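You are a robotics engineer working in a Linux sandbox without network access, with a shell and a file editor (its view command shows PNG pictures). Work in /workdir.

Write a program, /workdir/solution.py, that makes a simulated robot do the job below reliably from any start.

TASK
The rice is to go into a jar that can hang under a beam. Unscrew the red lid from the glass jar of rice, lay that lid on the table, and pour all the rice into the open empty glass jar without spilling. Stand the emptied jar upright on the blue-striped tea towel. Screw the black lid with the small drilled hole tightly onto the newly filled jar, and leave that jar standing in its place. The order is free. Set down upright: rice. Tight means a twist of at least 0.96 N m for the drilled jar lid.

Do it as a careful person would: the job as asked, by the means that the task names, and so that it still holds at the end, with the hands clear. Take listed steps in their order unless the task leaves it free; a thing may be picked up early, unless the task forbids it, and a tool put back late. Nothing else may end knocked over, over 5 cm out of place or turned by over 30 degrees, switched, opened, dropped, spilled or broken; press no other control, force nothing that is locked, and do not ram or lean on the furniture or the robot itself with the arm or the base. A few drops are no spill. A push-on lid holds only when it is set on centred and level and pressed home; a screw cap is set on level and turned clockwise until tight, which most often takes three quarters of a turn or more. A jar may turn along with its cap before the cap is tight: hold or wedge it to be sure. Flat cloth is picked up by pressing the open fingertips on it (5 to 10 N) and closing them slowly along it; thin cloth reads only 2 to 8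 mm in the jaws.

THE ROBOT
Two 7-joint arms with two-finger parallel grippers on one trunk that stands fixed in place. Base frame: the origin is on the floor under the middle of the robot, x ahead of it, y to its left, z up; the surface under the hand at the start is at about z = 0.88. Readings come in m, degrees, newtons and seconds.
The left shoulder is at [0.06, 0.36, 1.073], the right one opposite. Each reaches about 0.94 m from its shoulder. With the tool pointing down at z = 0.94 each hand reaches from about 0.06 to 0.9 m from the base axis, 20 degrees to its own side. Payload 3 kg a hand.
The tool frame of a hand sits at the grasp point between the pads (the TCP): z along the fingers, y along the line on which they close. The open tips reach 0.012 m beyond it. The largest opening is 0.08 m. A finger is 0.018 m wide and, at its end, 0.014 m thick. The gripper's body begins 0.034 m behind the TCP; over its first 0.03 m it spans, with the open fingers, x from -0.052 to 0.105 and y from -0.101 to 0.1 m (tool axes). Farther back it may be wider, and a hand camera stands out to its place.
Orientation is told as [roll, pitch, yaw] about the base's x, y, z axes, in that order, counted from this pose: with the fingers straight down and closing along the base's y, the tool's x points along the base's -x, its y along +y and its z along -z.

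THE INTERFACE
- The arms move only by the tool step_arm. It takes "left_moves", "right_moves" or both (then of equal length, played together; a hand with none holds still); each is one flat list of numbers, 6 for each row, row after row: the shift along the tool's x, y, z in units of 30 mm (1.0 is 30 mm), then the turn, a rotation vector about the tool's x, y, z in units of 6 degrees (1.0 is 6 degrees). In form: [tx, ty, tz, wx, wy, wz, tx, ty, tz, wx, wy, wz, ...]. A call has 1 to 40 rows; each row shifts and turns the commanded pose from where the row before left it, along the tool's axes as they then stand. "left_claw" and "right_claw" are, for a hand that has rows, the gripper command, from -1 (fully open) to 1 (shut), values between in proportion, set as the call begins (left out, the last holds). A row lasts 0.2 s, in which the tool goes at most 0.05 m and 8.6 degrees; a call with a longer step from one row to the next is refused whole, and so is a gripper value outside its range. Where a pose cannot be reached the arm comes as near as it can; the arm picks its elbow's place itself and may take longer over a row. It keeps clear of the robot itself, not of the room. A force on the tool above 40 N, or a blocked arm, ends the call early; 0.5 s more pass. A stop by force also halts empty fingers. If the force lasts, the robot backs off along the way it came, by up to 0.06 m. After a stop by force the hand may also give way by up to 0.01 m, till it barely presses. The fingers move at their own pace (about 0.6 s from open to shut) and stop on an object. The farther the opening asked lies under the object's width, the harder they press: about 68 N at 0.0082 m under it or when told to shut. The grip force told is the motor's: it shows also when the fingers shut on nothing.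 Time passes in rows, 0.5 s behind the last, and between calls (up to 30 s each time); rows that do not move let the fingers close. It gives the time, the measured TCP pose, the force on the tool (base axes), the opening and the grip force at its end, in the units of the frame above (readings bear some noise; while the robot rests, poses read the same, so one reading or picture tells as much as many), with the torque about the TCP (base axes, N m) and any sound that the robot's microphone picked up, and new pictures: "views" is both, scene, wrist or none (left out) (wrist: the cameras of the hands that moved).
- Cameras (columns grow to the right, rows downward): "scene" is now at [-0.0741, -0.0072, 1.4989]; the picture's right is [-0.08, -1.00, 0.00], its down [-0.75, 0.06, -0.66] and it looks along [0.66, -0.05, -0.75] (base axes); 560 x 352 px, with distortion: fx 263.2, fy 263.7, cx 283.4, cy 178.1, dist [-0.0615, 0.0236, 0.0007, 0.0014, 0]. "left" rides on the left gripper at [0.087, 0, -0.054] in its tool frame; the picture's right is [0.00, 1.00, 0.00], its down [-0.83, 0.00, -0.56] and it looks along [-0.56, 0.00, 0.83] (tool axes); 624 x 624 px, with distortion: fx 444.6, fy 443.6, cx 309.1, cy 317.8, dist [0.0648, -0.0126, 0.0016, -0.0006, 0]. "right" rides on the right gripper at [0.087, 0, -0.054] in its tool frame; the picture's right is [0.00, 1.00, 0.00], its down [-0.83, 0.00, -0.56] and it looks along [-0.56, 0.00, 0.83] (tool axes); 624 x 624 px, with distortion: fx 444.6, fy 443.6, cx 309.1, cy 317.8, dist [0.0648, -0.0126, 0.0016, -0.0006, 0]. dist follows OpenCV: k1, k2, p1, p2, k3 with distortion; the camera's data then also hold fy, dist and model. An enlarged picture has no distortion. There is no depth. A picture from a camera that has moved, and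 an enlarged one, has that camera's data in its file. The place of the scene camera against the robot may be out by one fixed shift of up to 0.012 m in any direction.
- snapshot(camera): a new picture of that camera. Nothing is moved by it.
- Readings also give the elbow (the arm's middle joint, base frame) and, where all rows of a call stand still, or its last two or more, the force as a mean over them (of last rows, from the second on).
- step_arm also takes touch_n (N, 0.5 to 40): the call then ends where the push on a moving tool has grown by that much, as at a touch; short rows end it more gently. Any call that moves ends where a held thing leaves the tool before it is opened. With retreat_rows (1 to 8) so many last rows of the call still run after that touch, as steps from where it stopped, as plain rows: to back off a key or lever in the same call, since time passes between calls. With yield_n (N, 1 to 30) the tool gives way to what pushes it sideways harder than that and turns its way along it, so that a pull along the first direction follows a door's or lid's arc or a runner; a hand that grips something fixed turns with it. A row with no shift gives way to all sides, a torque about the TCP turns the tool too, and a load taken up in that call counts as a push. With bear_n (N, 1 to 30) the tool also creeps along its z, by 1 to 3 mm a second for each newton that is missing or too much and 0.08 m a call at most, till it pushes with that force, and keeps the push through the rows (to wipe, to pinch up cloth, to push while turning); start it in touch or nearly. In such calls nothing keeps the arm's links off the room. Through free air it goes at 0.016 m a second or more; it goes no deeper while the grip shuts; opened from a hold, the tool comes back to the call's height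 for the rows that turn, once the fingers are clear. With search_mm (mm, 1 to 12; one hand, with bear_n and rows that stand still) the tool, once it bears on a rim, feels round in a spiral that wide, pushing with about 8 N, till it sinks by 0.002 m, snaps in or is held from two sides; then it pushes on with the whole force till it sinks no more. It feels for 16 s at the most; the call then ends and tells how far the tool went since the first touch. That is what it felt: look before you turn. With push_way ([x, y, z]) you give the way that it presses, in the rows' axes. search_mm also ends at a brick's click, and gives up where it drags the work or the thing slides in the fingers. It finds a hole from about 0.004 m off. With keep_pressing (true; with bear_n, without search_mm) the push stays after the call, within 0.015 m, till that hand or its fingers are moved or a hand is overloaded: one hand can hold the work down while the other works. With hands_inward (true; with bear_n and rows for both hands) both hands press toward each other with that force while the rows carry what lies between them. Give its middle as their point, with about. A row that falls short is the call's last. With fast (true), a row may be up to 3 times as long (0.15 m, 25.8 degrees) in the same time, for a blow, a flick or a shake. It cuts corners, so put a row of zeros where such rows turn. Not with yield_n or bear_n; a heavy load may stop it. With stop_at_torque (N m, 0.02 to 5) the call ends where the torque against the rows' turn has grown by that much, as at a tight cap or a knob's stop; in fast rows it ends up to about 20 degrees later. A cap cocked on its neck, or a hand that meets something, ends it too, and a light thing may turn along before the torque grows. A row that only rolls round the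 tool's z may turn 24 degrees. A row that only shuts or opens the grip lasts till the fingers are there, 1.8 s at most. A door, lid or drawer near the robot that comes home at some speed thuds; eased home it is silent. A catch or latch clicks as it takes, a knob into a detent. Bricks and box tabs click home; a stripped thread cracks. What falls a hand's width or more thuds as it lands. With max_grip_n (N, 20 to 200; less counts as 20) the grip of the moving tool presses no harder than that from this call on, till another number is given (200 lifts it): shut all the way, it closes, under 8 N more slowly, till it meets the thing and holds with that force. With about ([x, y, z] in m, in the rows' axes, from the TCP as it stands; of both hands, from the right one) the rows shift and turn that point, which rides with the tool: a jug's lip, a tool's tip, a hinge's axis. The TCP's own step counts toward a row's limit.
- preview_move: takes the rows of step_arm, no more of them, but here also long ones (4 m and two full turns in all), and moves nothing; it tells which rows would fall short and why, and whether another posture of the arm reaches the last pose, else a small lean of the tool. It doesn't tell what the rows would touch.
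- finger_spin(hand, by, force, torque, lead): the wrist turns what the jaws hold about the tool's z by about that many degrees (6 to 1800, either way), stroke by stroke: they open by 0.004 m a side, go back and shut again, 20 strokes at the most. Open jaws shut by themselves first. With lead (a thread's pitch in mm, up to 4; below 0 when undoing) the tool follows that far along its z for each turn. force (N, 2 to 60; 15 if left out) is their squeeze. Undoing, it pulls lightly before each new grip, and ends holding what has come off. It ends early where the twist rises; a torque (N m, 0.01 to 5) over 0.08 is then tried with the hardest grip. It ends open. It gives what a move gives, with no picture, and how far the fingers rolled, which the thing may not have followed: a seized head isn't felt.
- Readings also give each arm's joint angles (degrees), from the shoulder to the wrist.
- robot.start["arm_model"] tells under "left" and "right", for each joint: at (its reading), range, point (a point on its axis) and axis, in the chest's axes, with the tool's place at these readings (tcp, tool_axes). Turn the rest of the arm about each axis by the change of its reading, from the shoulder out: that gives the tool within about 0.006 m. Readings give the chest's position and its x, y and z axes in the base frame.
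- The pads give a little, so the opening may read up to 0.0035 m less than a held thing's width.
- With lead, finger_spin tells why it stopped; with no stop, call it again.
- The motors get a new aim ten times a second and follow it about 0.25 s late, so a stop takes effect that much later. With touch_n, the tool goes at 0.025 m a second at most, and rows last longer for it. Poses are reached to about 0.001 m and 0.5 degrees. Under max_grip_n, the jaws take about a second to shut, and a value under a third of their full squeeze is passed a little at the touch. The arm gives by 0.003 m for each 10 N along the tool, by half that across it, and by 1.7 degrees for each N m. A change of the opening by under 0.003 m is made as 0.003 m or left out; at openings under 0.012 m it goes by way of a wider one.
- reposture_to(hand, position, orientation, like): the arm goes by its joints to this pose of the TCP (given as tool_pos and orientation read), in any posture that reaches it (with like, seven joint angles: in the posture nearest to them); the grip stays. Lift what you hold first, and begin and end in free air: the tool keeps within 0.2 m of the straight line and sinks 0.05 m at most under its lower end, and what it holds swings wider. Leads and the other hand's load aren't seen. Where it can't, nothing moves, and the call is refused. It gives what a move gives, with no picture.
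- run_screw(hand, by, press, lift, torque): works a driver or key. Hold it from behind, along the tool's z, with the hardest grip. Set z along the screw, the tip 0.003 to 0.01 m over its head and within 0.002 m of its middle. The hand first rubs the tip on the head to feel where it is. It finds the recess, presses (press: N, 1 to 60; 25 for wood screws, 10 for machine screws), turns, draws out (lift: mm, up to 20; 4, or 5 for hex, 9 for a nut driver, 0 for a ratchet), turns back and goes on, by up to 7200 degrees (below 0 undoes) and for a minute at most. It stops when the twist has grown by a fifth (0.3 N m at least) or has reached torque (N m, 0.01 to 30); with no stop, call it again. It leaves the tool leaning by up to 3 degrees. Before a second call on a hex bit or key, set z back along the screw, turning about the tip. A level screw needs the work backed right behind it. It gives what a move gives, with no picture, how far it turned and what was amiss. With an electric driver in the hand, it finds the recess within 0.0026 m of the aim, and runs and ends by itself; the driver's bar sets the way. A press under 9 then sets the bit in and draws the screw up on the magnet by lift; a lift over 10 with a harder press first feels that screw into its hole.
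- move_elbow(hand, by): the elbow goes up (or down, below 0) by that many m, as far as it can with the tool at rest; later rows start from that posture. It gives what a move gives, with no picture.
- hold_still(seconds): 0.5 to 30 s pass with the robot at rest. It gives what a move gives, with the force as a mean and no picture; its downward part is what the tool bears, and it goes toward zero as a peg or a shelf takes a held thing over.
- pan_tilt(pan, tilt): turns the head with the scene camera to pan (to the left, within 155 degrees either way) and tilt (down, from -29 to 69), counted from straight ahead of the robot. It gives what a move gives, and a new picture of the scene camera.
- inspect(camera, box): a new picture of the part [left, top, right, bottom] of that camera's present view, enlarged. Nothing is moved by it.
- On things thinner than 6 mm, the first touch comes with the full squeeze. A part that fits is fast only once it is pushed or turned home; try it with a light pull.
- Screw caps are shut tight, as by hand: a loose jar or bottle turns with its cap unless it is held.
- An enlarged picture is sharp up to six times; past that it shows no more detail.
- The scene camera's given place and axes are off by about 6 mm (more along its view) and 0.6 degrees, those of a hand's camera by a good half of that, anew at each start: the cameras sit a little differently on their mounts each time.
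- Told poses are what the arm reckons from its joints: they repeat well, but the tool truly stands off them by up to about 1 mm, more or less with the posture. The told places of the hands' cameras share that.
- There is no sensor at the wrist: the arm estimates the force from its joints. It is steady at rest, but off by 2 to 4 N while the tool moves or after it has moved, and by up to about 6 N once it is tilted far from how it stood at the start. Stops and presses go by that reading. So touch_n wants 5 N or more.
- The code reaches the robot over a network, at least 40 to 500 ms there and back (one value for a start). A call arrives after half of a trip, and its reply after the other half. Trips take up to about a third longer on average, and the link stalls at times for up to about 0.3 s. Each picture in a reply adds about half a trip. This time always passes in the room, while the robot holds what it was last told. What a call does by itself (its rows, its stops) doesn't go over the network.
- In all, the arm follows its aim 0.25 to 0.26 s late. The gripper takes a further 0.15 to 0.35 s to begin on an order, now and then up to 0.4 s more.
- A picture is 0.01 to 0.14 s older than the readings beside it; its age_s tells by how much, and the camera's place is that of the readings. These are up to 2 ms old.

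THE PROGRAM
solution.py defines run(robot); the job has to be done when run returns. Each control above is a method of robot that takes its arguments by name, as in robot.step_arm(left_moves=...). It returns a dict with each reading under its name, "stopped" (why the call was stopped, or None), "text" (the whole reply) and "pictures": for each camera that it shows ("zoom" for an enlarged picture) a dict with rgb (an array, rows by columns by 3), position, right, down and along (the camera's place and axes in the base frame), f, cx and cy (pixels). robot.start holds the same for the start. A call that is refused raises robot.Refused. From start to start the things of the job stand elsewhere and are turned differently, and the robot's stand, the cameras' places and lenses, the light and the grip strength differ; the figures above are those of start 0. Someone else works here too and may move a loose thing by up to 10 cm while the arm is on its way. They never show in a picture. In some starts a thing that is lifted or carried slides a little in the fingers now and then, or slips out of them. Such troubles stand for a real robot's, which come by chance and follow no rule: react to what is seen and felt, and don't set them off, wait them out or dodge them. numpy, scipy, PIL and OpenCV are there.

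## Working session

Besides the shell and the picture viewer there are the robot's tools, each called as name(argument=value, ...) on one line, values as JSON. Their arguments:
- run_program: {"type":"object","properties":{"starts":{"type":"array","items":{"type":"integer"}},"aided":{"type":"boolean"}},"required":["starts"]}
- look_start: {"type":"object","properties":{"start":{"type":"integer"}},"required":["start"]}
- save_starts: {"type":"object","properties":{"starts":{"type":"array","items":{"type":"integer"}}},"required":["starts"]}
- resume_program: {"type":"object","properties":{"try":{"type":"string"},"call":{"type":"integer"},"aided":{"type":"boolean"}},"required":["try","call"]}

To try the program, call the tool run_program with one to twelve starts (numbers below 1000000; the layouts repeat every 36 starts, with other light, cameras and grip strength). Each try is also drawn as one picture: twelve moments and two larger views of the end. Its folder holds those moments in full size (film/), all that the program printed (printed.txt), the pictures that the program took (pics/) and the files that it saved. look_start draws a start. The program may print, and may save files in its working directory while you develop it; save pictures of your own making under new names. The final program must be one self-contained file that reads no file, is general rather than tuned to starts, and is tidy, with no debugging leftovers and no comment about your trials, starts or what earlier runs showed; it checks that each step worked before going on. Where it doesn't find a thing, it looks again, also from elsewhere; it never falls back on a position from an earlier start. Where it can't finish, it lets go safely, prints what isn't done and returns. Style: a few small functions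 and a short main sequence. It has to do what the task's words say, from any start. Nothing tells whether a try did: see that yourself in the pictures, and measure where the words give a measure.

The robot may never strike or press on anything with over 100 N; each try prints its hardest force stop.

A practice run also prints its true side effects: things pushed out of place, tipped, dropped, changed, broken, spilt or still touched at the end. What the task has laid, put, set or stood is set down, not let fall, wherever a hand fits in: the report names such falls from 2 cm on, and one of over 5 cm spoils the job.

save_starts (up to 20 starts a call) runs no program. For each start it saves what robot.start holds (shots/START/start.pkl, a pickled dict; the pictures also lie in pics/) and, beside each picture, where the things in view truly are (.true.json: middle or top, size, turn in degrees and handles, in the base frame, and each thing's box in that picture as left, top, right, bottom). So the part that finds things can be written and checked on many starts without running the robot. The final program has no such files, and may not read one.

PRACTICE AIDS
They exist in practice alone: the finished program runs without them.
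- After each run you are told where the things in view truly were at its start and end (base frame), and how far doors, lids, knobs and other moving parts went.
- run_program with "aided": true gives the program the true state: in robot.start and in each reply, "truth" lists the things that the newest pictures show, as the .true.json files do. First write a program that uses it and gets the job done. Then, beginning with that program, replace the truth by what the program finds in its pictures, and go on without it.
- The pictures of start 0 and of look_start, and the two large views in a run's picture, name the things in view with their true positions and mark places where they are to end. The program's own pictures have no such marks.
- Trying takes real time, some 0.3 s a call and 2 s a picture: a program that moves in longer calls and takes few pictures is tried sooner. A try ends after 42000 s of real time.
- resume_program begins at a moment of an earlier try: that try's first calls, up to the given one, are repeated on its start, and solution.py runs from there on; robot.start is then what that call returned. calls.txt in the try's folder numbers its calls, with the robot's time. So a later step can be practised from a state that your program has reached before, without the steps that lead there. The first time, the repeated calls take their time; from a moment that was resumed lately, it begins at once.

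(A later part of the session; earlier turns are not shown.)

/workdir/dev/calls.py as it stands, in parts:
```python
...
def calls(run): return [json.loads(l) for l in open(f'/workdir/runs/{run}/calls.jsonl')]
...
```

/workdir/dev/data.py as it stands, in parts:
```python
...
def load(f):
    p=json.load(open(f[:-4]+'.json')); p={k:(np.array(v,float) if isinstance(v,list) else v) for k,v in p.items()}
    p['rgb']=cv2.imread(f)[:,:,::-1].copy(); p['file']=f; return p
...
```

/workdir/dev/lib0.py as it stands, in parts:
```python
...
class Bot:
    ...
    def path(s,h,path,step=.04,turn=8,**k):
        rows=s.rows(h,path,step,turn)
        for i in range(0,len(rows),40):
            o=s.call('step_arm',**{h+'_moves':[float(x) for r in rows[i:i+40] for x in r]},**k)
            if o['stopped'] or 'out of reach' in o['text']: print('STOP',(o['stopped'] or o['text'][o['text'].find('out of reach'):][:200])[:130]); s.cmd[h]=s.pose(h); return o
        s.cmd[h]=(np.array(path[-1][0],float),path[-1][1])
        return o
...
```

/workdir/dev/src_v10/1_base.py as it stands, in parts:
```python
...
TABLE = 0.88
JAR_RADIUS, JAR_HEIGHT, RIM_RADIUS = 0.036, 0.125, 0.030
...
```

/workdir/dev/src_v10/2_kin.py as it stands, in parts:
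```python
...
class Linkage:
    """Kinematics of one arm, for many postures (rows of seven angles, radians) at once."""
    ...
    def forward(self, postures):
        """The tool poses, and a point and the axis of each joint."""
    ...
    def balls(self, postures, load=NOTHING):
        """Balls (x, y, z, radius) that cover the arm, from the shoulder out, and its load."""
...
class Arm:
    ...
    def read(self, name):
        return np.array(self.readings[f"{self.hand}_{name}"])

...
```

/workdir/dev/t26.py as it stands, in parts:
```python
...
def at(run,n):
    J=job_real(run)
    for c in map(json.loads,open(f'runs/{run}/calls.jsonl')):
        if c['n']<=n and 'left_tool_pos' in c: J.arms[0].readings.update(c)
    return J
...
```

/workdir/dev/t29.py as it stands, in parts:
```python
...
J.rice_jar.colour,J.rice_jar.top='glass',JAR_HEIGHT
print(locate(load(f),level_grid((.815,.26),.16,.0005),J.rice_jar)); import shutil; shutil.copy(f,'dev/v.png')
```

```bash
cd /workdir; python3 dev/sum.py 051 | cut -c1-220
```

```text
== 051_start141 ['311', 't=571']
  cam ['[-1.9783 -0.8947  4.    ]', '[-1.8321 -7.3264 -4.    ]'] min match 0.57 errs 2 2 0 0 1 2 1 1 1 1 2 0 2 1 2 1
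  slips -2,0.0/-1,0 -2,0.0/-0,0 -2,0.0/-1,-0 -2,0.0/0,0 -2,0.0/-1,-0 -2,0.0/-1,0 -2,0.0/-1,-0
   196 t=362    moved drilled jar lid [0.339, 0.14, 0.897] tilt 2 FREE (was [0.34, 0.14, 0.886])
   196 t=362   !! cap the black lid slipped out of the hand 
   196 t=362   !! set_lid_on the black lid slipped out of the hand 
   197 t=364    moved drilled jar lid [0.34, 0.141, 0.885] tilt 0 FREE (was [0.339, 0.14, 0.897])
   293 t=540    right [0.3967, -0.1156, 1.0075] F [-3.3, -3.1, 1.0] Tz -0.37 0.14 w 0.0685 g 67.6 ight hand): the torque grew by the amount asked; the commanded pose is now 
   sounds {'heard: thud'}
== 051_start151 ['247', 't=490']
  cam ['[ 0.2478  2.3499 -2.    ]', '[ 2.0897 -0.0568  4.    ]'] min match 0.55 errs 2 2 0 0 0 1 2 0 2 1 1 2 2 2
  slips 0,0.0/-0,-0 0,0.0/-0,0 0,0.0/-1,0 0,0.0/-1,0 0,0.0/-1,-0 0,0.0/-1,0 -2,0.0/-1,-0
   231 t=461    right [0.572, -0.0077, 1.0074] F [0.7, -1.3, 0.1] Tz -0.2 -0.51 w 0.0664 g 63.3 ight hand): the torque grew by the amount asked; the commanded pose is now th
== 051_start257 ['272', 't=606']
  cam ['[ 0.9789 -3.9882  4.    ]', '[-1.9586  2.3264  2.    ]'] min match 0.58 errs 1 1 1 2 2 1 1 1 2 0 1 2 2 1 1 1
  slips 0,0.0/-1,0 0,0.0/-0,-0 0,0.0/-1,-0 0,0.0/-0,-0 0,0.0/0,0 0,0.0/-1,0 0,0.0/-0,0
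   81 t=150 shift rice jar  
   217 t=487    right [0.4158, -0.0173, 1.0127] F [0.1, 0.6, -0.9] Tz -0.01 -0.26 w 0.0684 g 67.9 ght hand): it sank and bears again, or is held from two sides; the commande
   256 t=573    right [0.4168, -0.0164, 1.0072] F [-0.1, -0.1, 1.9] Tz 0.15 -0.44 w 0.0683 g 68.4 ight hand): the torque grew by the amount asked; the commanded pose is now 
== 051_start259 ['290', 't=585']
  cam ['[-3.9923  2.2225 10.    ]', '[-5.7974  4.8594  2.    ]'] min match 0.57 errs 1 2 0 0 0 1 1 0 0 1 1 2 0 0 2 3 1 2 1
  slips -2,0.0/0,-0 -2,0.0/-0,0 -2,0.0/0,-0 -2,0.0/0,0 -2,0.0/0,-0 -2,0.0/-0,-0 -2,0.0/-0,0
   135 t=240 shift rice jar  
   152 t=306   !! pour there was no clear way to pour from that place 
   274 t=557    right [0.5722, -0.0077, 1.0077] F [-1.6, -3.2, 0.3] Tz -0.4 0.92 w 0.0665 g 63.7 ight hand): the torque grew by the amount asked; the commanded pose is now t
   281 t=571    moved jam jar [0.577, -0.004, 0.942] tilt 0 FREE (was [0.577, -0.009, 0.943])
   281 t=571    moved drilled jar lid [0.577, -0.004, 1.001] tilt 0 FREE (was [0.577, -0.009, 1.001])
== 051_start260 ['299', 't=608']
  cam ['[-3.4873  1.499  -0.    ]', '[ 1.8242  0.5377 -0.    ]'] min match 0.56 errs 1 1 1 1 1 2 0 1 1 1 1 1 2 3 2 2 0
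  slips 0,0.0/0,0 0,0.0/-0,-0 0,0.0/1,0 2,0.0/0,-0 0,0.0/0,-0 0,0.0/0,-0 0,0.0/1,0
   83 t=128 shift rice jar  
   83 t=128 REFUSED reposture_to it found no way there; nothing moved
   180 t=363   !! set_down the right arm did not get through: stopped in row 12 (right hand): the arm was blocked (forearm on something outside); the commanded pose is now t
   180 t=363   !! stand_on_towel the right arm did not get through: stopped in row 12 (right hand): the arm was blocked (forearm on something outside); the commanded pose is
   188 t=386 shift rice jar  
   245 t=503    right [0.509, 0.046, 1.0135] F [0.8, 5.1, 7.2] Tz 0.0 0.08 w 0.0684 g 67.6  lid -119.0 [0.508, 0.046, 1.005] jar -27.0
   282 t=579    right [0.5084, 0.0484, 1.0067] F [1.8, -0.6, 1.7] Tz -0.31 0.23 w 0.0684 g 68.3 ight hand): the torque grew by the amount asked; the commanded pose is now th
== 051_start263 ['288', 't=700']
  cam ['[-1.3595  1.3255  8.    ]', '[2.0178 1.38   4.    ]'] min match 0.53 errs 1 0 1 1 1 1 0 1 1 1 1 2 1 1 0 1 0
  slips -2,0.0/-1,0 -2,0.0/-0,-0 0,0.0/-0,0 0,0.0/-0,0 0,0.0/0,0 0,0.0/1,0 0,0.0/0,-0 -2,0.0/-0,0 -2,0.0/-1,-1 0,0.0/0,-0 0,0.0/-1,-0 0,0.0/0,-1 0,0.0/-0,-0 0,0.0/-1,0
   79 t=161 shift rice jar  
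   234 t=575    left [0.414, 0.0375, 1.0133] F [-0.4, 0.3, 1.3] Tz -0.17 0.04 w 0.0685 g 68.3 ft hand): it sank and bears again, or is held from two sides; the commanded pos
   269 t=661    right [0.4139, 0.0374, 1.0075] F [1.3, -1.0, 1.7] Tz -0.39 0.23 w 0.0664 g 62.7 ight hand): the torque grew by the amount asked; the commanded pose is now th
== 051_start269 ['268', 't=540']
  cam ['[ 0.2116 -0.9779  2.    ]', '[ 2.6377 -0.9515 -0.    ]'] min match 0.6 errs 0 2 0 0 1 0 1 3 1 1 1 4 0 1 1
  slips -2,0.0/-0,0 -2,0.0/-1,0 -2,0.0/-1,-0 0,0.0/0,0 0,0.0/-1,0 0,0.0/0,-0 0,0.0/-1,0 -2,0.0/0,1 -2,0.0/-1,-0 0,0.0/0,0 -2,0.0/-0,-0 0,0.0/-0,-0 0,0.0/0,-0 -2,0.0/-0,-0
   252 t=509    right [0.3407, 0.0275, 1.0071] F [1.7, 1.9, 0.7] Tz 0.08 0.32 w 0.0666 g 62.7 ight hand): the torque grew by the amount asked; the commanded pose is now the 
== 051_start281 ['254', 't=533']
  cam ['[-3.974   6.6549 -0.    ]', '[ 1.5645  0.3411 -2.    ]'] min match 0.62 errs 1 1 0 0 0 1 3 1 1 1 3 2 2 2
  slips 2,0.0/1,-2 2,0.0/2,-2 2,0.0/2,-1 2,0.0/1,-2 2,0.0/2,-1 2,0.0/2,-1 0,0.0/1,-0
   237 t=500    right [0.3733, 0.0362, 1.0069] F [-0.3, 0.1, 0.1] Tz -0.2 -0.17 w 0.0681 g 67.9 ight hand): the torque grew by the amount asked; the commanded pose is now th
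```

```bash
cd /workdir; sed -n '/ pour /,/set_lid_on/p' runs/051_start260/log.txt | cut -c1-260 | head -80; python3 - <<'E'
import json
C=[json.loads(l) for l in open('/workdir/runs/051_start260/calls.jsonl')]
for c in C:
    if 175<=c['n']<=184:
        print(c['n'],c['name'],{k:v for k,v in c['args'].items() if 'moves' not in k},[k for k in c['args'] if 'moves' in k], c.get('right_tool_pos'),c.get('right_orientation'),c.get('right_joint angles'),c.get('right_elbow'),c.get('right_contact_force'),c.get('stopped'))
E
```

```text
175 snapshot {'camera': 'left'} [] None None None None None None
176 reposture_to {'hand': 'left', 'position': [0.6212271087725882, 0.2825227175407943, 1.2899925991675472], 'orientation': [-6.553726806400862, 1.2714761571980822, -156.34315942447546], 'like': [-10.400000000000002, 6.1499999999999995, 22.55, 78.55, -8.5, 98.5, -145.25]} [] [0.5794, 0.1299, 0.9824] [-37.4, 89.7, 98.0] [62.2, 54.7, -1.8, 70.4, -79.4, 101.9, -53.8] [0.205, -0.091, 1.1879] [2.0, 0.0, -3.0] None
177 reposture_to {'hand': 'left', 'position': [0.48322394855254136, 0.5573944447863884, 1.3403162127963102], 'orientation': [0.004619561112452645, 0.004680751559340139, -89.98717460667872], 'like': [-25.0, -12.000000000000002, 0.0, 92.0, 0.0, 100.0, -115.0]} [] [0.5793, 0.1289, 0.9822] [-35.8, 89.8, 99.6] [62.2, 54.6, -1.8, 70.7, -79.4, 101.9, -53.7] [0.2051, -0.091, 1.189] [1.7, -0.9, -2.5] None
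178 reposture_to {'hand': 'left', 'position': [0.48322394855254136, 0.5573944447863884, 1.3403162127963102], 'orientation': [0.004619561112452645, 0.004680751559340139, -89.98717460667872], 'like': [-25.0, -12.000000000000002, 0.0, 92.0, 0.0, 100.0, -115.0]} [] [0.5795, 0.1292, 0.9823] [-37.8, 89.7, 97.6] [62.2, 54.7, -1.8, 70.5, -79.4, 101.9, -53.7] [0.2051, -0.091, 1.1882] [1.5, -0.1, -2.8] None
179 step_arm {} ['right_moves'] [0.6729, 0.2598, 0.9808] [22.0, 89.5, -172.5] [58.0, 72.2, -4.0, 40.6, -93.6, 71.2, -66.2] [0.238, -0.086, 1.091] [1.3, -2.0, -1.4] None
180 step_arm {'touch_n': 6} ['right_moves'] [0.6738, 0.2609, 0.9673] [-32.7, 89.4, 132.7] [57.9, 75.3, -4.0, 37.1, -93.2, 71.3, -66.2] [0.2381, -0.086, 1.0741] [3.3, -1.0, 1.8] stopped in row 12 (right hand): the arm was blocked (forearm on something outside); the commanded pose is now the measured one
181 step_arm {} ['right_moves'] [0.3698, 0.0596, 0.9819] [-29.0, 89.4, 166.3] [75.7, 6.3, -5.3, 148.4, -121.9, 74.9, -20.6] [0.0962, -0.249, 1.378] [2.5, -2.3, 1.2] None
182 step_arm {'touch_n': 6} ['right_moves'] [0.3696, 0.0601, 0.943] [-34.8, 89.5, 160.5] [75.5, 13.2, -4.4, 146.8, -122.1, 77.7, -16.0] [0.104, -0.2142, 1.3622] [3.2, -2.1, 2.6] stopped in row 22 (right hand): the force on the tool changed by as much as was asked; the commanded pose now lies on the row's line, as far along as the tool got
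183 step_arm {'right_claw': -1} ['right_moves'] [0.3696, 0.0601, 0.943] [-37.0, 89.5, 158.4] [75.5, 13.2, -4.4, 146.8, -122.2, 77.7, -15.9] [0.104, -0.2142, 1.3622] [2.9, -2.5, 3.1] None
184 step_arm {} ['right_moves'] [0.3027, 0.0414, 1.1007] [-29.3, 89.4, 166.1] [79.8, -18.3, -1.1, 156.0, -110.2, 72.3, -39.1] [0.058, -0.381, 1.399] [2.2, -2.3, 2.1] None
```

View /workdir/runs/051_start260/film.png

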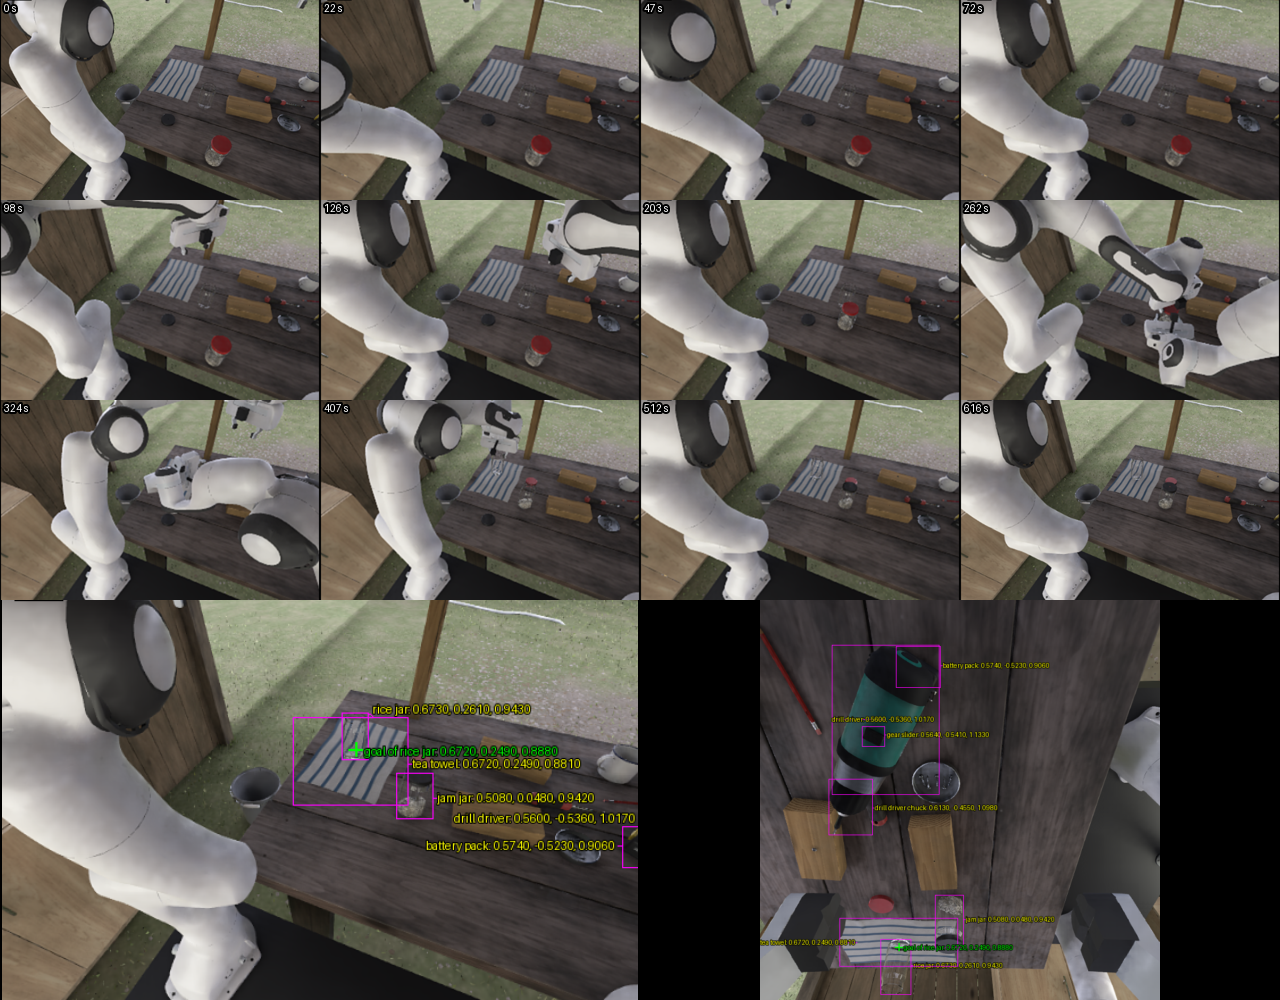

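```bash
cd /workdir; cat runs/051_start260/log.txt | cut -c1-230 | sed -n '28,90p'; cat dev/post.py | head -40
```

```text
83 t=128   plan_hold rice jar [0.38 0.02] 9 [('right', 15, np.float64(86.2)), ('right', 15, np.float64(86.7))] 12s
83 t=128   plan_hold rice jar [ 0.3  -0.14] 0 [] 6s
83 t=128 shift rice jar  
83 t=128 REFUSED reposture_to it found no way there; nothing moved
90 t=177 pick left rice jar 
91 t=177   look left rice jar [ 0.2323 -0.0475] shift 6.3 match 0.74 err [ 0.3 -0.5] tool [-0.2 -0.5]
93 t=182    left {'touch_n': 8} [0.2324, -0.0477, 0.9979] F [-0.6, -0.1, 1.6] Tz 0.19 0.1 w 0.0799 g 0.1 
94 t=184 carry left 
95 t=187    moved rice jar [0.38, 0.02, 0.981] tilt 0  in left [ 0  0 55]
95 t=187    moved jar lid [0.38, 0.02, 1.04] tilt 0  in left [ 0  0 -4]
95 t=187 set_down left
96 t=192    left {'touch_n': 6} [0.3807, 0.0195, 0.998] F [0.4, 0.9, -1.8] Tz 0.03 0.11 w 0.0673 g 68.2 eft hand): the force on the tool changed by as much as was asked; the commanded pose now l
98 t=196 check rice jar
107 t=209   look right rice jar [0.3807 0.0205] shift 1.0 match 0.74 err [0.7 0.5] tool [-0.1 -0.9]
107 t=209   plan_hold rice jar [0.3807 0.0205] 9 [('right', 15, np.float64(86.1)), ('right', 15, np.float64(86.7))] 11s
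113 t=225   look right rice jar [0.3797 0.0195] shift 1.4 match 0.66 err [-0.3 -0.5] tool [-0.   0.4]
120 t=235   look left rice jar [0.3812 0.0205] shift 1.8 match 0.74 err [1.2 0.5] tool [ 1.3 -0.2]
123 t=239   look left rice jar [0.3817 0.0205] shift 0.5 match 0.77 err [1.7 0.5] tool [ 1.8 -0.1]
135 t=263    left {'touch_n': 8} [0.3822, 0.0208, 1.0104] F [-2.9, 3.3, 0.4] Tz 0.08 0.06 w 0.0684 g 67.5 ft hand): the force on the tool changed by as much as was asked; the commanded pose now li
141 t=275    moved jar lid [0.381, 0.02, 1.017] tilt 0  in left [-1  0  4] in right [74  0  3]
141 t=275    left {'touch_n': 8} [0.3819, 0.0205, 1.0206] F [-0.5, 1.0, 0.4] Tz -0.01 0.0 w 0.0677 g 67.9 
142 t=276 lay_down red lid
142 t=276 carry left 
143 t=282 set_down left
144 t=287    left {'touch_n': 6} [0.7002, 0.0505, 0.8942] F [0.2, 1.5, 1.0] Tz 0.2 0.05 w 0.0677 g 67.7 
145 t=289    moved jar lid [0.701, 0.05, 0.885] tilt 0  in left [-1  0  9]
148 t=293   look left red lid [0.7012 0.05  ] shift 1.1 match 0.68 err [ 0.2 -0. ] tool [-0.1  0.1]
148 t=293 pour
153 t=307    moved rice jar [0.583, 0.128, 0.984] tilt 1  in right [1 0 3]
158 t=316   look left second jar [0.507  0.0495] shift 0.0 match 0.59 err [ 1.  -0.5] tool [ 1.1 -0.3]
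159 t=316   slip 0,0.0 at 60 true 0,0 w 0.0703
161 t=320   slip 0,0.0 at 75 true -0,-0 w 0.0703
163 t=324   slip 0,0.0 at 90 true 1,0 w 0.0703
165 t=328   slip 2,0.0 at 105 true 0,-0 w 0.0703
167 t=332   slip 0,0.0 at 120 true 0,-0 w 0.0703
169 t=335   slip 0,0.0 at 135 true 0,-0 w 0.0703
171 t=339   slip 0,0.0 at 150 true 1,0 w 0.0703
175 t=353 stand_on_towel
178 t=357 carry right 
179 t=360 set_down right
180 t=363    right {'touch_n': 6} [0.6738, 0.2609, 0.9673] F [3.3, -1.0, 1.8] Tz -0.39 0.09 w 0.0703 g 67.4 ight hand): the arm was blocked (forearm on something outside); the commanded pose is now 
180 t=363   !! set_down the right arm did not get through: stopped in row 12 (right hand): the arm was blocked (forearm on something outside); the commanded pose is now the measured one 
180 t=363   !! stand_on_towel the right arm did not get through: stopped in row 12 (right hand): the arm was blocked (forearm on something outside); the commanded pose is now the measured one 
180 t=363 withdraw
180 t=363 carry right 
181 t=368 set_down right
182 t=373    right {'touch_n': 6} [0.3696, 0.0601, 0.943] F [3.2, -2.1, 2.6] Tz 0.24 -0.04 w 0.0703 g 67.6 ight hand): the force on the tool changed by as much as was asked; the commanded pose now 
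188 t=386 stand_on_towel
188 t=386 shift rice jar  
193 t=394 pick left rice jar 
194 t=394   look left rice jar [0.371  0.0602] shift 2.7 match 0.68 err [-0.  -0.8] tool [ 0.  -0.8]
196 t=399    left {'touch_n': 8} [0.3707, 0.0605, 0.9974] F [-0.6, 0.0, 2.0] Tz 0.05 0.01 w 0.0799 g 0.1 
197 t=401 carry left 
198 t=407    moved rice jar [0.674, 0.261, 0.98] tilt 0  in left [-1  0 57]
198 t=407 set_down left
199 t=412    left {'touch_n': 6} [0.6728, 0.2605, 1.0003] F [-0.9, 1.4, 0.3] Tz 0.17 -0.07 w 0.0614 g 66.1 eft hand): the force on the tool changed by as much as was asked; the commanded pose now l
201 t=416 check rice jar
207 t=423   look left rice jar [0.6743 0.2615] shift 1.8 match 0.71 err [1.3 0.5] tool [1.1 0.9]
207 t=423 survey
207 t=423 withdraw
229 t=452 set_lid_on
229 t=452 is_capped second jar black lid
229 t=452 make_room black lid
exec(open('dev/plan_test.py').read().split('for s in (map')[0])
st=pickle.load(open('shots/0/start.pkl','rb')); r=A(st,'right'); l=A(st,'left')
for p,h in (((.2,-.22),180),((.5,-.52),-90),((.45,-.3),180),((.62,-.1),0)):
    ps=begin(r,[from_above(p,.47,h)]); ps.sort(key=lambda p:abs(p.postures[0][2])+abs(p.postures[0][4]))
    print(p,h,[np.degrees(x.postures[0]).round() for x in ps[:2]])
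for q in ([-50,-30,0,112,0,98,-70],[50,-45,0,120,0,105,50],[-20,0,0,80,0,100,-110],[20,10,0,70,0,100,-130]):
  for a in (r,l):
    P=a.links.forward(np.radians([q]))[0][0]; print(a.name,q,P[:3,3],heading_of(P[:3,0]).round(),P[:3,2])
for s in range(0,36,4):
    st=pickle.load(open(f'shots/{s}/start.pkl','rb')); print(s,st['left_tool_pos'],st['right_tool_pos'],st['left_orientation'])
```

```bash
cd /workdir; cat > dev/t30.py <<'E'
import pickle,numpy as np,sys
sys.path.insert(0,'/workdir')
exec(''.join(open(f'/workdir/src/{f}').read() for f in ('1_base.py','2_kin.py','3_vision.py','4_plan.py','5_job.py')))
np.set_printoptions(precision=3,suppress=True,linewidth=200)
st=pickle.load(open('shots/8/start.pkl','rb'))
L=Linkage(st['arm_model']['right'],st['chest position'])
for q in ([58.0, 72.2, -4.0, 40.6, -93.6, 71.2, -66.2],[57.9, 75.3, -4.0, 37.1, -93.2, 71.3, -66.2]):
    q=np.radians([q]); b=L.balls(q)[0]; P,pts,ax=L.forward(q)
    print(P[0,:3,3]); print('elbow',pts[0,3],'wrist',pts[0,5],'ax4',ax[0,4],'ax5',ax[0,5])
    for i in range(7,18):
        c=b[i]; beside=np.linalg.norm(c[:2]-[.506,.05])-JAR_RADIUS
        print(i,c,'beside %.3f above %.3f gap %.3f'%(beside,c[2]-TABLE-.125,max(beside,c[2]-TABLE-.125)-c[3]))
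E
python3 dev/t30.py; grep -n "jam jar" runs/051_start260/log.txt | head
```

```text
[0.674 0.26  0.982]
elbow [ 0.238 -0.086  1.091] wrist [0.453 0.234 1.019] ax4 [ 0.527  0.757 -0.386] ax5 [-0.108 -0.391 -0.914]
7 [ 0.279 -0.114  1.095  0.068] beside 0.244 above 0.090 gap 0.176
8 [ 0.196 -0.059  1.088  0.068] beside 0.293 above 0.083 gap 0.225
9 [ 0.271 -0.028  1.152  0.065] beside 0.211 above 0.147 gap 0.146
10 [0.312 0.03  1.123 0.065] beside 0.159 above 0.118 gap 0.094
11 [0.352 0.088 1.093 0.065] beside 0.123 above 0.088 gap 0.058
12 [0.38  0.147 1.147 0.055] beside 0.123 above 0.142 gap 0.087
13 [0.421 0.205 1.117 0.055] beside 0.141 above 0.112 gap 0.086
14 [0.461 0.263 1.088 0.055] beside 0.182 above 0.083 gap 0.127
15 [0.453 0.234 1.019 0.06 ] beside 0.155 above 0.014 gap 0.095
16 [0.632 0.345 0.982 0.03 ] beside 0.285 above -0.023 gap 0.255
17 [0.603 0.353 0.982 0.03 ] beside 0.282 above -0.023 gap 0.252
[0.674 0.261 0.967]
elbow [ 0.238 -0.086  1.074] wrist [0.454 0.235 1.004] ax4 [ 0.527  0.761 -0.38 ] ax5 [-0.109 -0.383 -0.917]
7 [ 0.28  -0.114  1.077  0.068] beside 0.243 above 0.072 gap 0.175
8 [ 0.197 -0.059  1.07   0.068] beside 0.292 above 0.065 gap 0.224
9 [ 0.271 -0.028  1.135  0.065] beside 0.211 above 0.130 gap 0.146
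10 [0.312 0.03  1.106 0.065] beside 0.159 above 0.101 gap 0.094
11 [0.352 0.089 1.077 0.065] beside 0.122 above 0.072 gap 0.057
12 [0.381 0.147 1.131 0.055] beside 0.122 above 0.126 gap 0.071
13 [0.421 0.205 1.102 0.055] beside 0.141 above 0.097 gap 0.086
14 [0.462 0.264 1.073 0.055] beside 0.182 above 0.068 gap 0.127
15 [0.454 0.235 1.004 0.06 ] beside 0.156 above -0.001 gap 0.096
16 [0.632 0.346 0.968 0.03 ] beside 0.286 above -0.037 gap 0.256
17 [0.603 0.354 0.968 0.03 ] beside 0.283 above -0.037 gap 0.253
99:245 t=503    moved jam jar [0.508, 0.046, 0.943] tilt 1  in right [ 1  0 70]
```

```bash
cd /workdir; ls runs/051_start260/film runs/051_start260/pics | head -40; python3 - <<'E'
import pickle,numpy as np
np.set_printoptions(precision=3,suppress=True,linewidth=200)
st=pickle.load(open('/workdir/shots/8/start.pkl','rb'))
for h in ('left','right'):
    m=st['arm_model'][h]; print(h); 
    for k in m: print(' ',k,np.array(m[k]).tolist())
E
grep -l "blocked" runs/*/log.txt | head -20; grep -h "blocked" runs/*/log.txt | grep -v '!!' | cut -c1-240
```

```text
runs/051_start260/film:
00_0s.png
01_22s.png
02_47s.png
03_72s.png
04_98s.png
05_126s.png
06_203s.png
07_262s.png
08_324s.png
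09_407s.png
10_512s.png
11_616s.png

runs/051_start260/pics:
000_left.json
000_left.png
000_right.json
000_right.png
000_scene.json
000_scene.png
016_left.json
016_left.png
022_left.json
022_left.png
030_right.json
030_right.png
036_right.json
036_right.png
044_left.json
044_left.png
054_right.json
054_right.png
066_left.json
066_left.png
069_left.json
069_left.png
071_left.json
071_left.png
074_left.json
left
  at [7.89, -22.27, 4.92, 101.38, 1.86, 100.71, 12.69]
  range [[-164.0, 164.0], [-99.0, 99.0], [-164.0, 164.0], [6.0, 174.0], [-164.0, 164.0], [-33.0, 179.0], [-209.0, 119.0]]
  point [[0.06, 0.36, 0.0], [0.06, 0.36, 0.0], [-0.0586, 0.3764, 0.2924], [0.0158, 0.359, 0.3236], [0.3679, 0.2761, 0.4765], [0.3679, 0.2761, 0.4765], [0.4539, 0.2567, 0.3697]]
  axis [[0.0, 0.0, -1.0], [0.1373, 0.9905, 0.0], [0.3753, -0.052, -0.9254], [0.2155, 0.976, 0.0325], [-0.9578, 0.2177, -0.1874], [0.2216, 0.9751, 0.0006], [-0.0018, -0.0002, 1.0]]
  slides [False, False, False, False, False, False, False]
  tcp [0.4541, 0.2567, 0.2697]
  tool_axes [[-1.0, 0.0019, -0.0018], [0.0019, 1.0, 0.0002], [0.0018, 0.0002, -1.0]]
right
  at [18.0, -14.7, 8.37, 96.93, 2.14, 97.6, 26.36]
  range [[-164.0, 164.0], [-99.0, 99.0], [-164.0, 164.0], [6.0, 174.0], [-164.0, 164.0], [-33.0, 179.0], [-209.0, 119.0]]
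  point [[0.06, -0.36, 0.0], [0.06, -0.36, 0.0], [-0.0163, -0.3848, 0.3057], [0.0551, -0.349, 0.3264], [0.3849, -0.1819, 0.459], [0.3849, -0.1819, 0.459], [0.4638, -0.1428, 0.352]]
  axis [[0.0, 0.0, 1.0], [-0.309, 0.9511, 0.0], [-0.2413, -0.0784, 0.9673], [-0.4397, 0.8974, -0.0369], [0.8879, 0.4405, 0.1325], [-0.4444, 0.8958, 0.0], [0.0002, 0.0001, -1.0]]
  slides [False, False, False, False, False, False, False]
  tcp [0.4638, -0.1428, 0.252]
  tool_axes [[-1.0, -0.0004, -0.0001], [-0.0004, 1.0, 0.0001], [0.0002, 0.0001, -1.0]]
runs/048_start183/log.txt
runs/051_start260/log.txt
162 t=310    left {} [0.6823, -0.2459, 0.9446] F [1.1, -1.4, -0.5] Tz 0.09 -0.16 w 0.0797 g 0.1 ft hand): the arm was blocked (forearm on something outside); the commanded pose is now th
186 t=357    left {} [0.6818, -0.2465, 0.9435] F [0.7, -2.6, 0.7] Tz 0.21 -0.05 w 0.0797 g 0.1 ft hand): the arm was blocked (forearm on something outside); the commanded pose is now th
210 t=406    left {} [0.6773, -0.246, 0.9426] F [1.3, -2.2, 0.6] Tz 0.16 -0.3 w 0.0797 g 0.1 ft hand): the arm was blocked (forearm on something outside); the commanded pose is now th
235 t=453    left {} [0.6806, -0.2454, 0.9431] F [-0.1, -1.1, -0.2] Tz 0.01 -0.07 w 0.0797 g 0.0 ft hand): the arm was blocked; the commanded pose is now the measured one
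180 t=363    right {'touch_n': 6} [0.6738, 0.2609, 0.9673] F [3.3, -1.0, 1.8] Tz -0.39 0.09 w 0.0703 g 67.4 ight hand): the arm was blocked (forearm on something outside); the commanded pose is now 
```

```bash
cd /workdir; cat > dev/t31.py <<'E'
import pickle,numpy as np,sys,json,glob
from PIL import Image
exec(''.join(open(f'/workdir/src/{f}').read() for f in ('1_base.py','2_kin.py','3_vision.py','4_plan.py','5_job.py')))
st=pickle.load(open('shots/8/start.pkl','rb'))
Ls={h:Linkage(st['arm_model'][h],st['chest position']) for h in('left','right')}
def proj(c,p):
    r=p-np.array(c['position']); d=r@c['along']; x,y=r@c['right']/d,r@c['down']/d
    k1,k2=c.get('dist',[0,0])[:2]; s=x*x+y*y; b=1+k1*s+k2*s*s
    return c['cx']+c['f']*x*b,c['cy']+c['f']*y*b,d
tiles=[]
for run,n in [a.split(':') for a in sys.argv[1:]]:
    C={c['n']:c for c in map(json.loads,open(f'runs/{run}/calls.jsonl')) if 'refused' not in c}
    f=glob.glob(f'runs/{run}/pics/{int(n):03d}_*.png')[0]; cam=json.load(open(f.replace('.png','.json')))
    im=np.array(Image.open(f).convert('RGB')).copy()
    for h in Ls:
        m=max(k for k in C if k<=int(n) and h+'_joint angles' in C[k]); q=np.radians([C[m][h+'_joint angles']])
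        for i,b in enumerate(Ls[h].balls(q)[0]):
            u,v,d=proj(cam,b[:3])
            if d>0.12 and abs(u)<3000 and abs(v)<3000: cv2.circle(im,(int(u),int(v)),int(cam['f']*b[3]/d),(255,0,0) if 12<=i<=14 else (0,255,0) if i<16 else (0,128,255),1)
    tiles.append(cv2.resize(im,(624,624*im.shape[0]//im.shape[1])))
H=max(t.shape[0] for t in tiles); Image.fromarray(np.hstack([np.pad(t,((0,H-t.shape[0]),(0,0),(0,0))) for t in tiles])).save('dev/v.png')
E
ls runs/051_start260/pics | grep png | tr '\n' ' '; cat runs/051_start260/pics/000_scene.json | head -c 600
```

```text
000_left.png 000_right.png 000_scene.png 016_left.png 022_left.png 030_right.png 036_right.png 044_left.png 054_right.png 066_left.png 069_left.png 071_left.png 074_left.png 076_left.png 088_right.png 091_right.png 094_right.png 096_right.png 098_right.png 103_right.png 114_left.png 133_right.png 140_right.png 148_left.png 151_left.png 180_left.png 191_left.png 192_right.png 194_right.png 197_right.png 199_right.png 201_right.png 203_right.png 205_right.png 210_left.png 231_left.png 245_left.png 253_left.png 258_left.png 263_right.png 268_right.png 275_right.png 280_right.png 289_right.png 300_left.png 305_right.png 309_right.png 344_right.png {"position": [-0.0802, 0.0356, 1.4999], "right": [0.3909, -0.9204, 0.0], "down": [-0.6815, -0.2894, -0.6721], "along": [0.6187, 0.2627, -0.7404], "f": 277.3, "cx": 283.4, "cy": 178.1, "fy": 277.8, "dist": [-0.0615, 0.0236, 0.0007, 0.0014, 0], "model": "radial", "age_s": 0.019}
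```

```bash
cd /workdir; cat > dev/t32.py <<'E'
exec(open('dev/t31.py').read().split('tiles=[]')[0])
tiles=[]
for run,fr in [a.split(':') for a in sys.argv[1:]]:
    C=[c for c in map(json.loads,open(f'runs/{run}/calls.jsonl')) if 'left_joint angles' in c]
    f=glob.glob(f'runs/{run}/film/{fr}_*.png')[0]; cam=json.load(open(f'runs/{run}/pics/000_scene.json')); t=float(f.split('_')[-1][:-5])
    im=np.array(Image.open(f).convert('RGB')).copy(); print(im.shape); im=cv2.resize(im,(1120,704))
    c=min(C,key=lambda c:abs(c['t']-t)); print(t,c['t'])
    for h in Ls:
        q=np.radians([c[h+'_joint angles']]); P,pts,ax=Ls[h].forward(q); B=Ls[h].balls(q)[0]
        for i,b in enumerate(B):
            u,v,d=proj(cam,b[:3])
            if d>0.12 and i>8: cv2.circle(im,(int(2*u),int(2*v)),int(2*cam['f']*b[3]/d),(255,0,0) if 12<=i<=14 else (0,255,0) if i<16 else (0,128,255),1)
            if 12<=i<=14:
                u,v,d=proj(cam,b[:3]+.15*ax[0,5]); cv2.circle(im,(int(2*u),int(2*v)),int(2*cam['f']*b[3]/d),(255,255,0),1)
    tiles.append(im)
Image.fromarray(np.vstack(tiles)).save('dev/v.png')
E
python3 dev/t32.py 051_start260:07 051_start260:08
```

```text
(400, 640, 3)
262.0 261.5
(400, 640, 3)
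324.0 324.1
```

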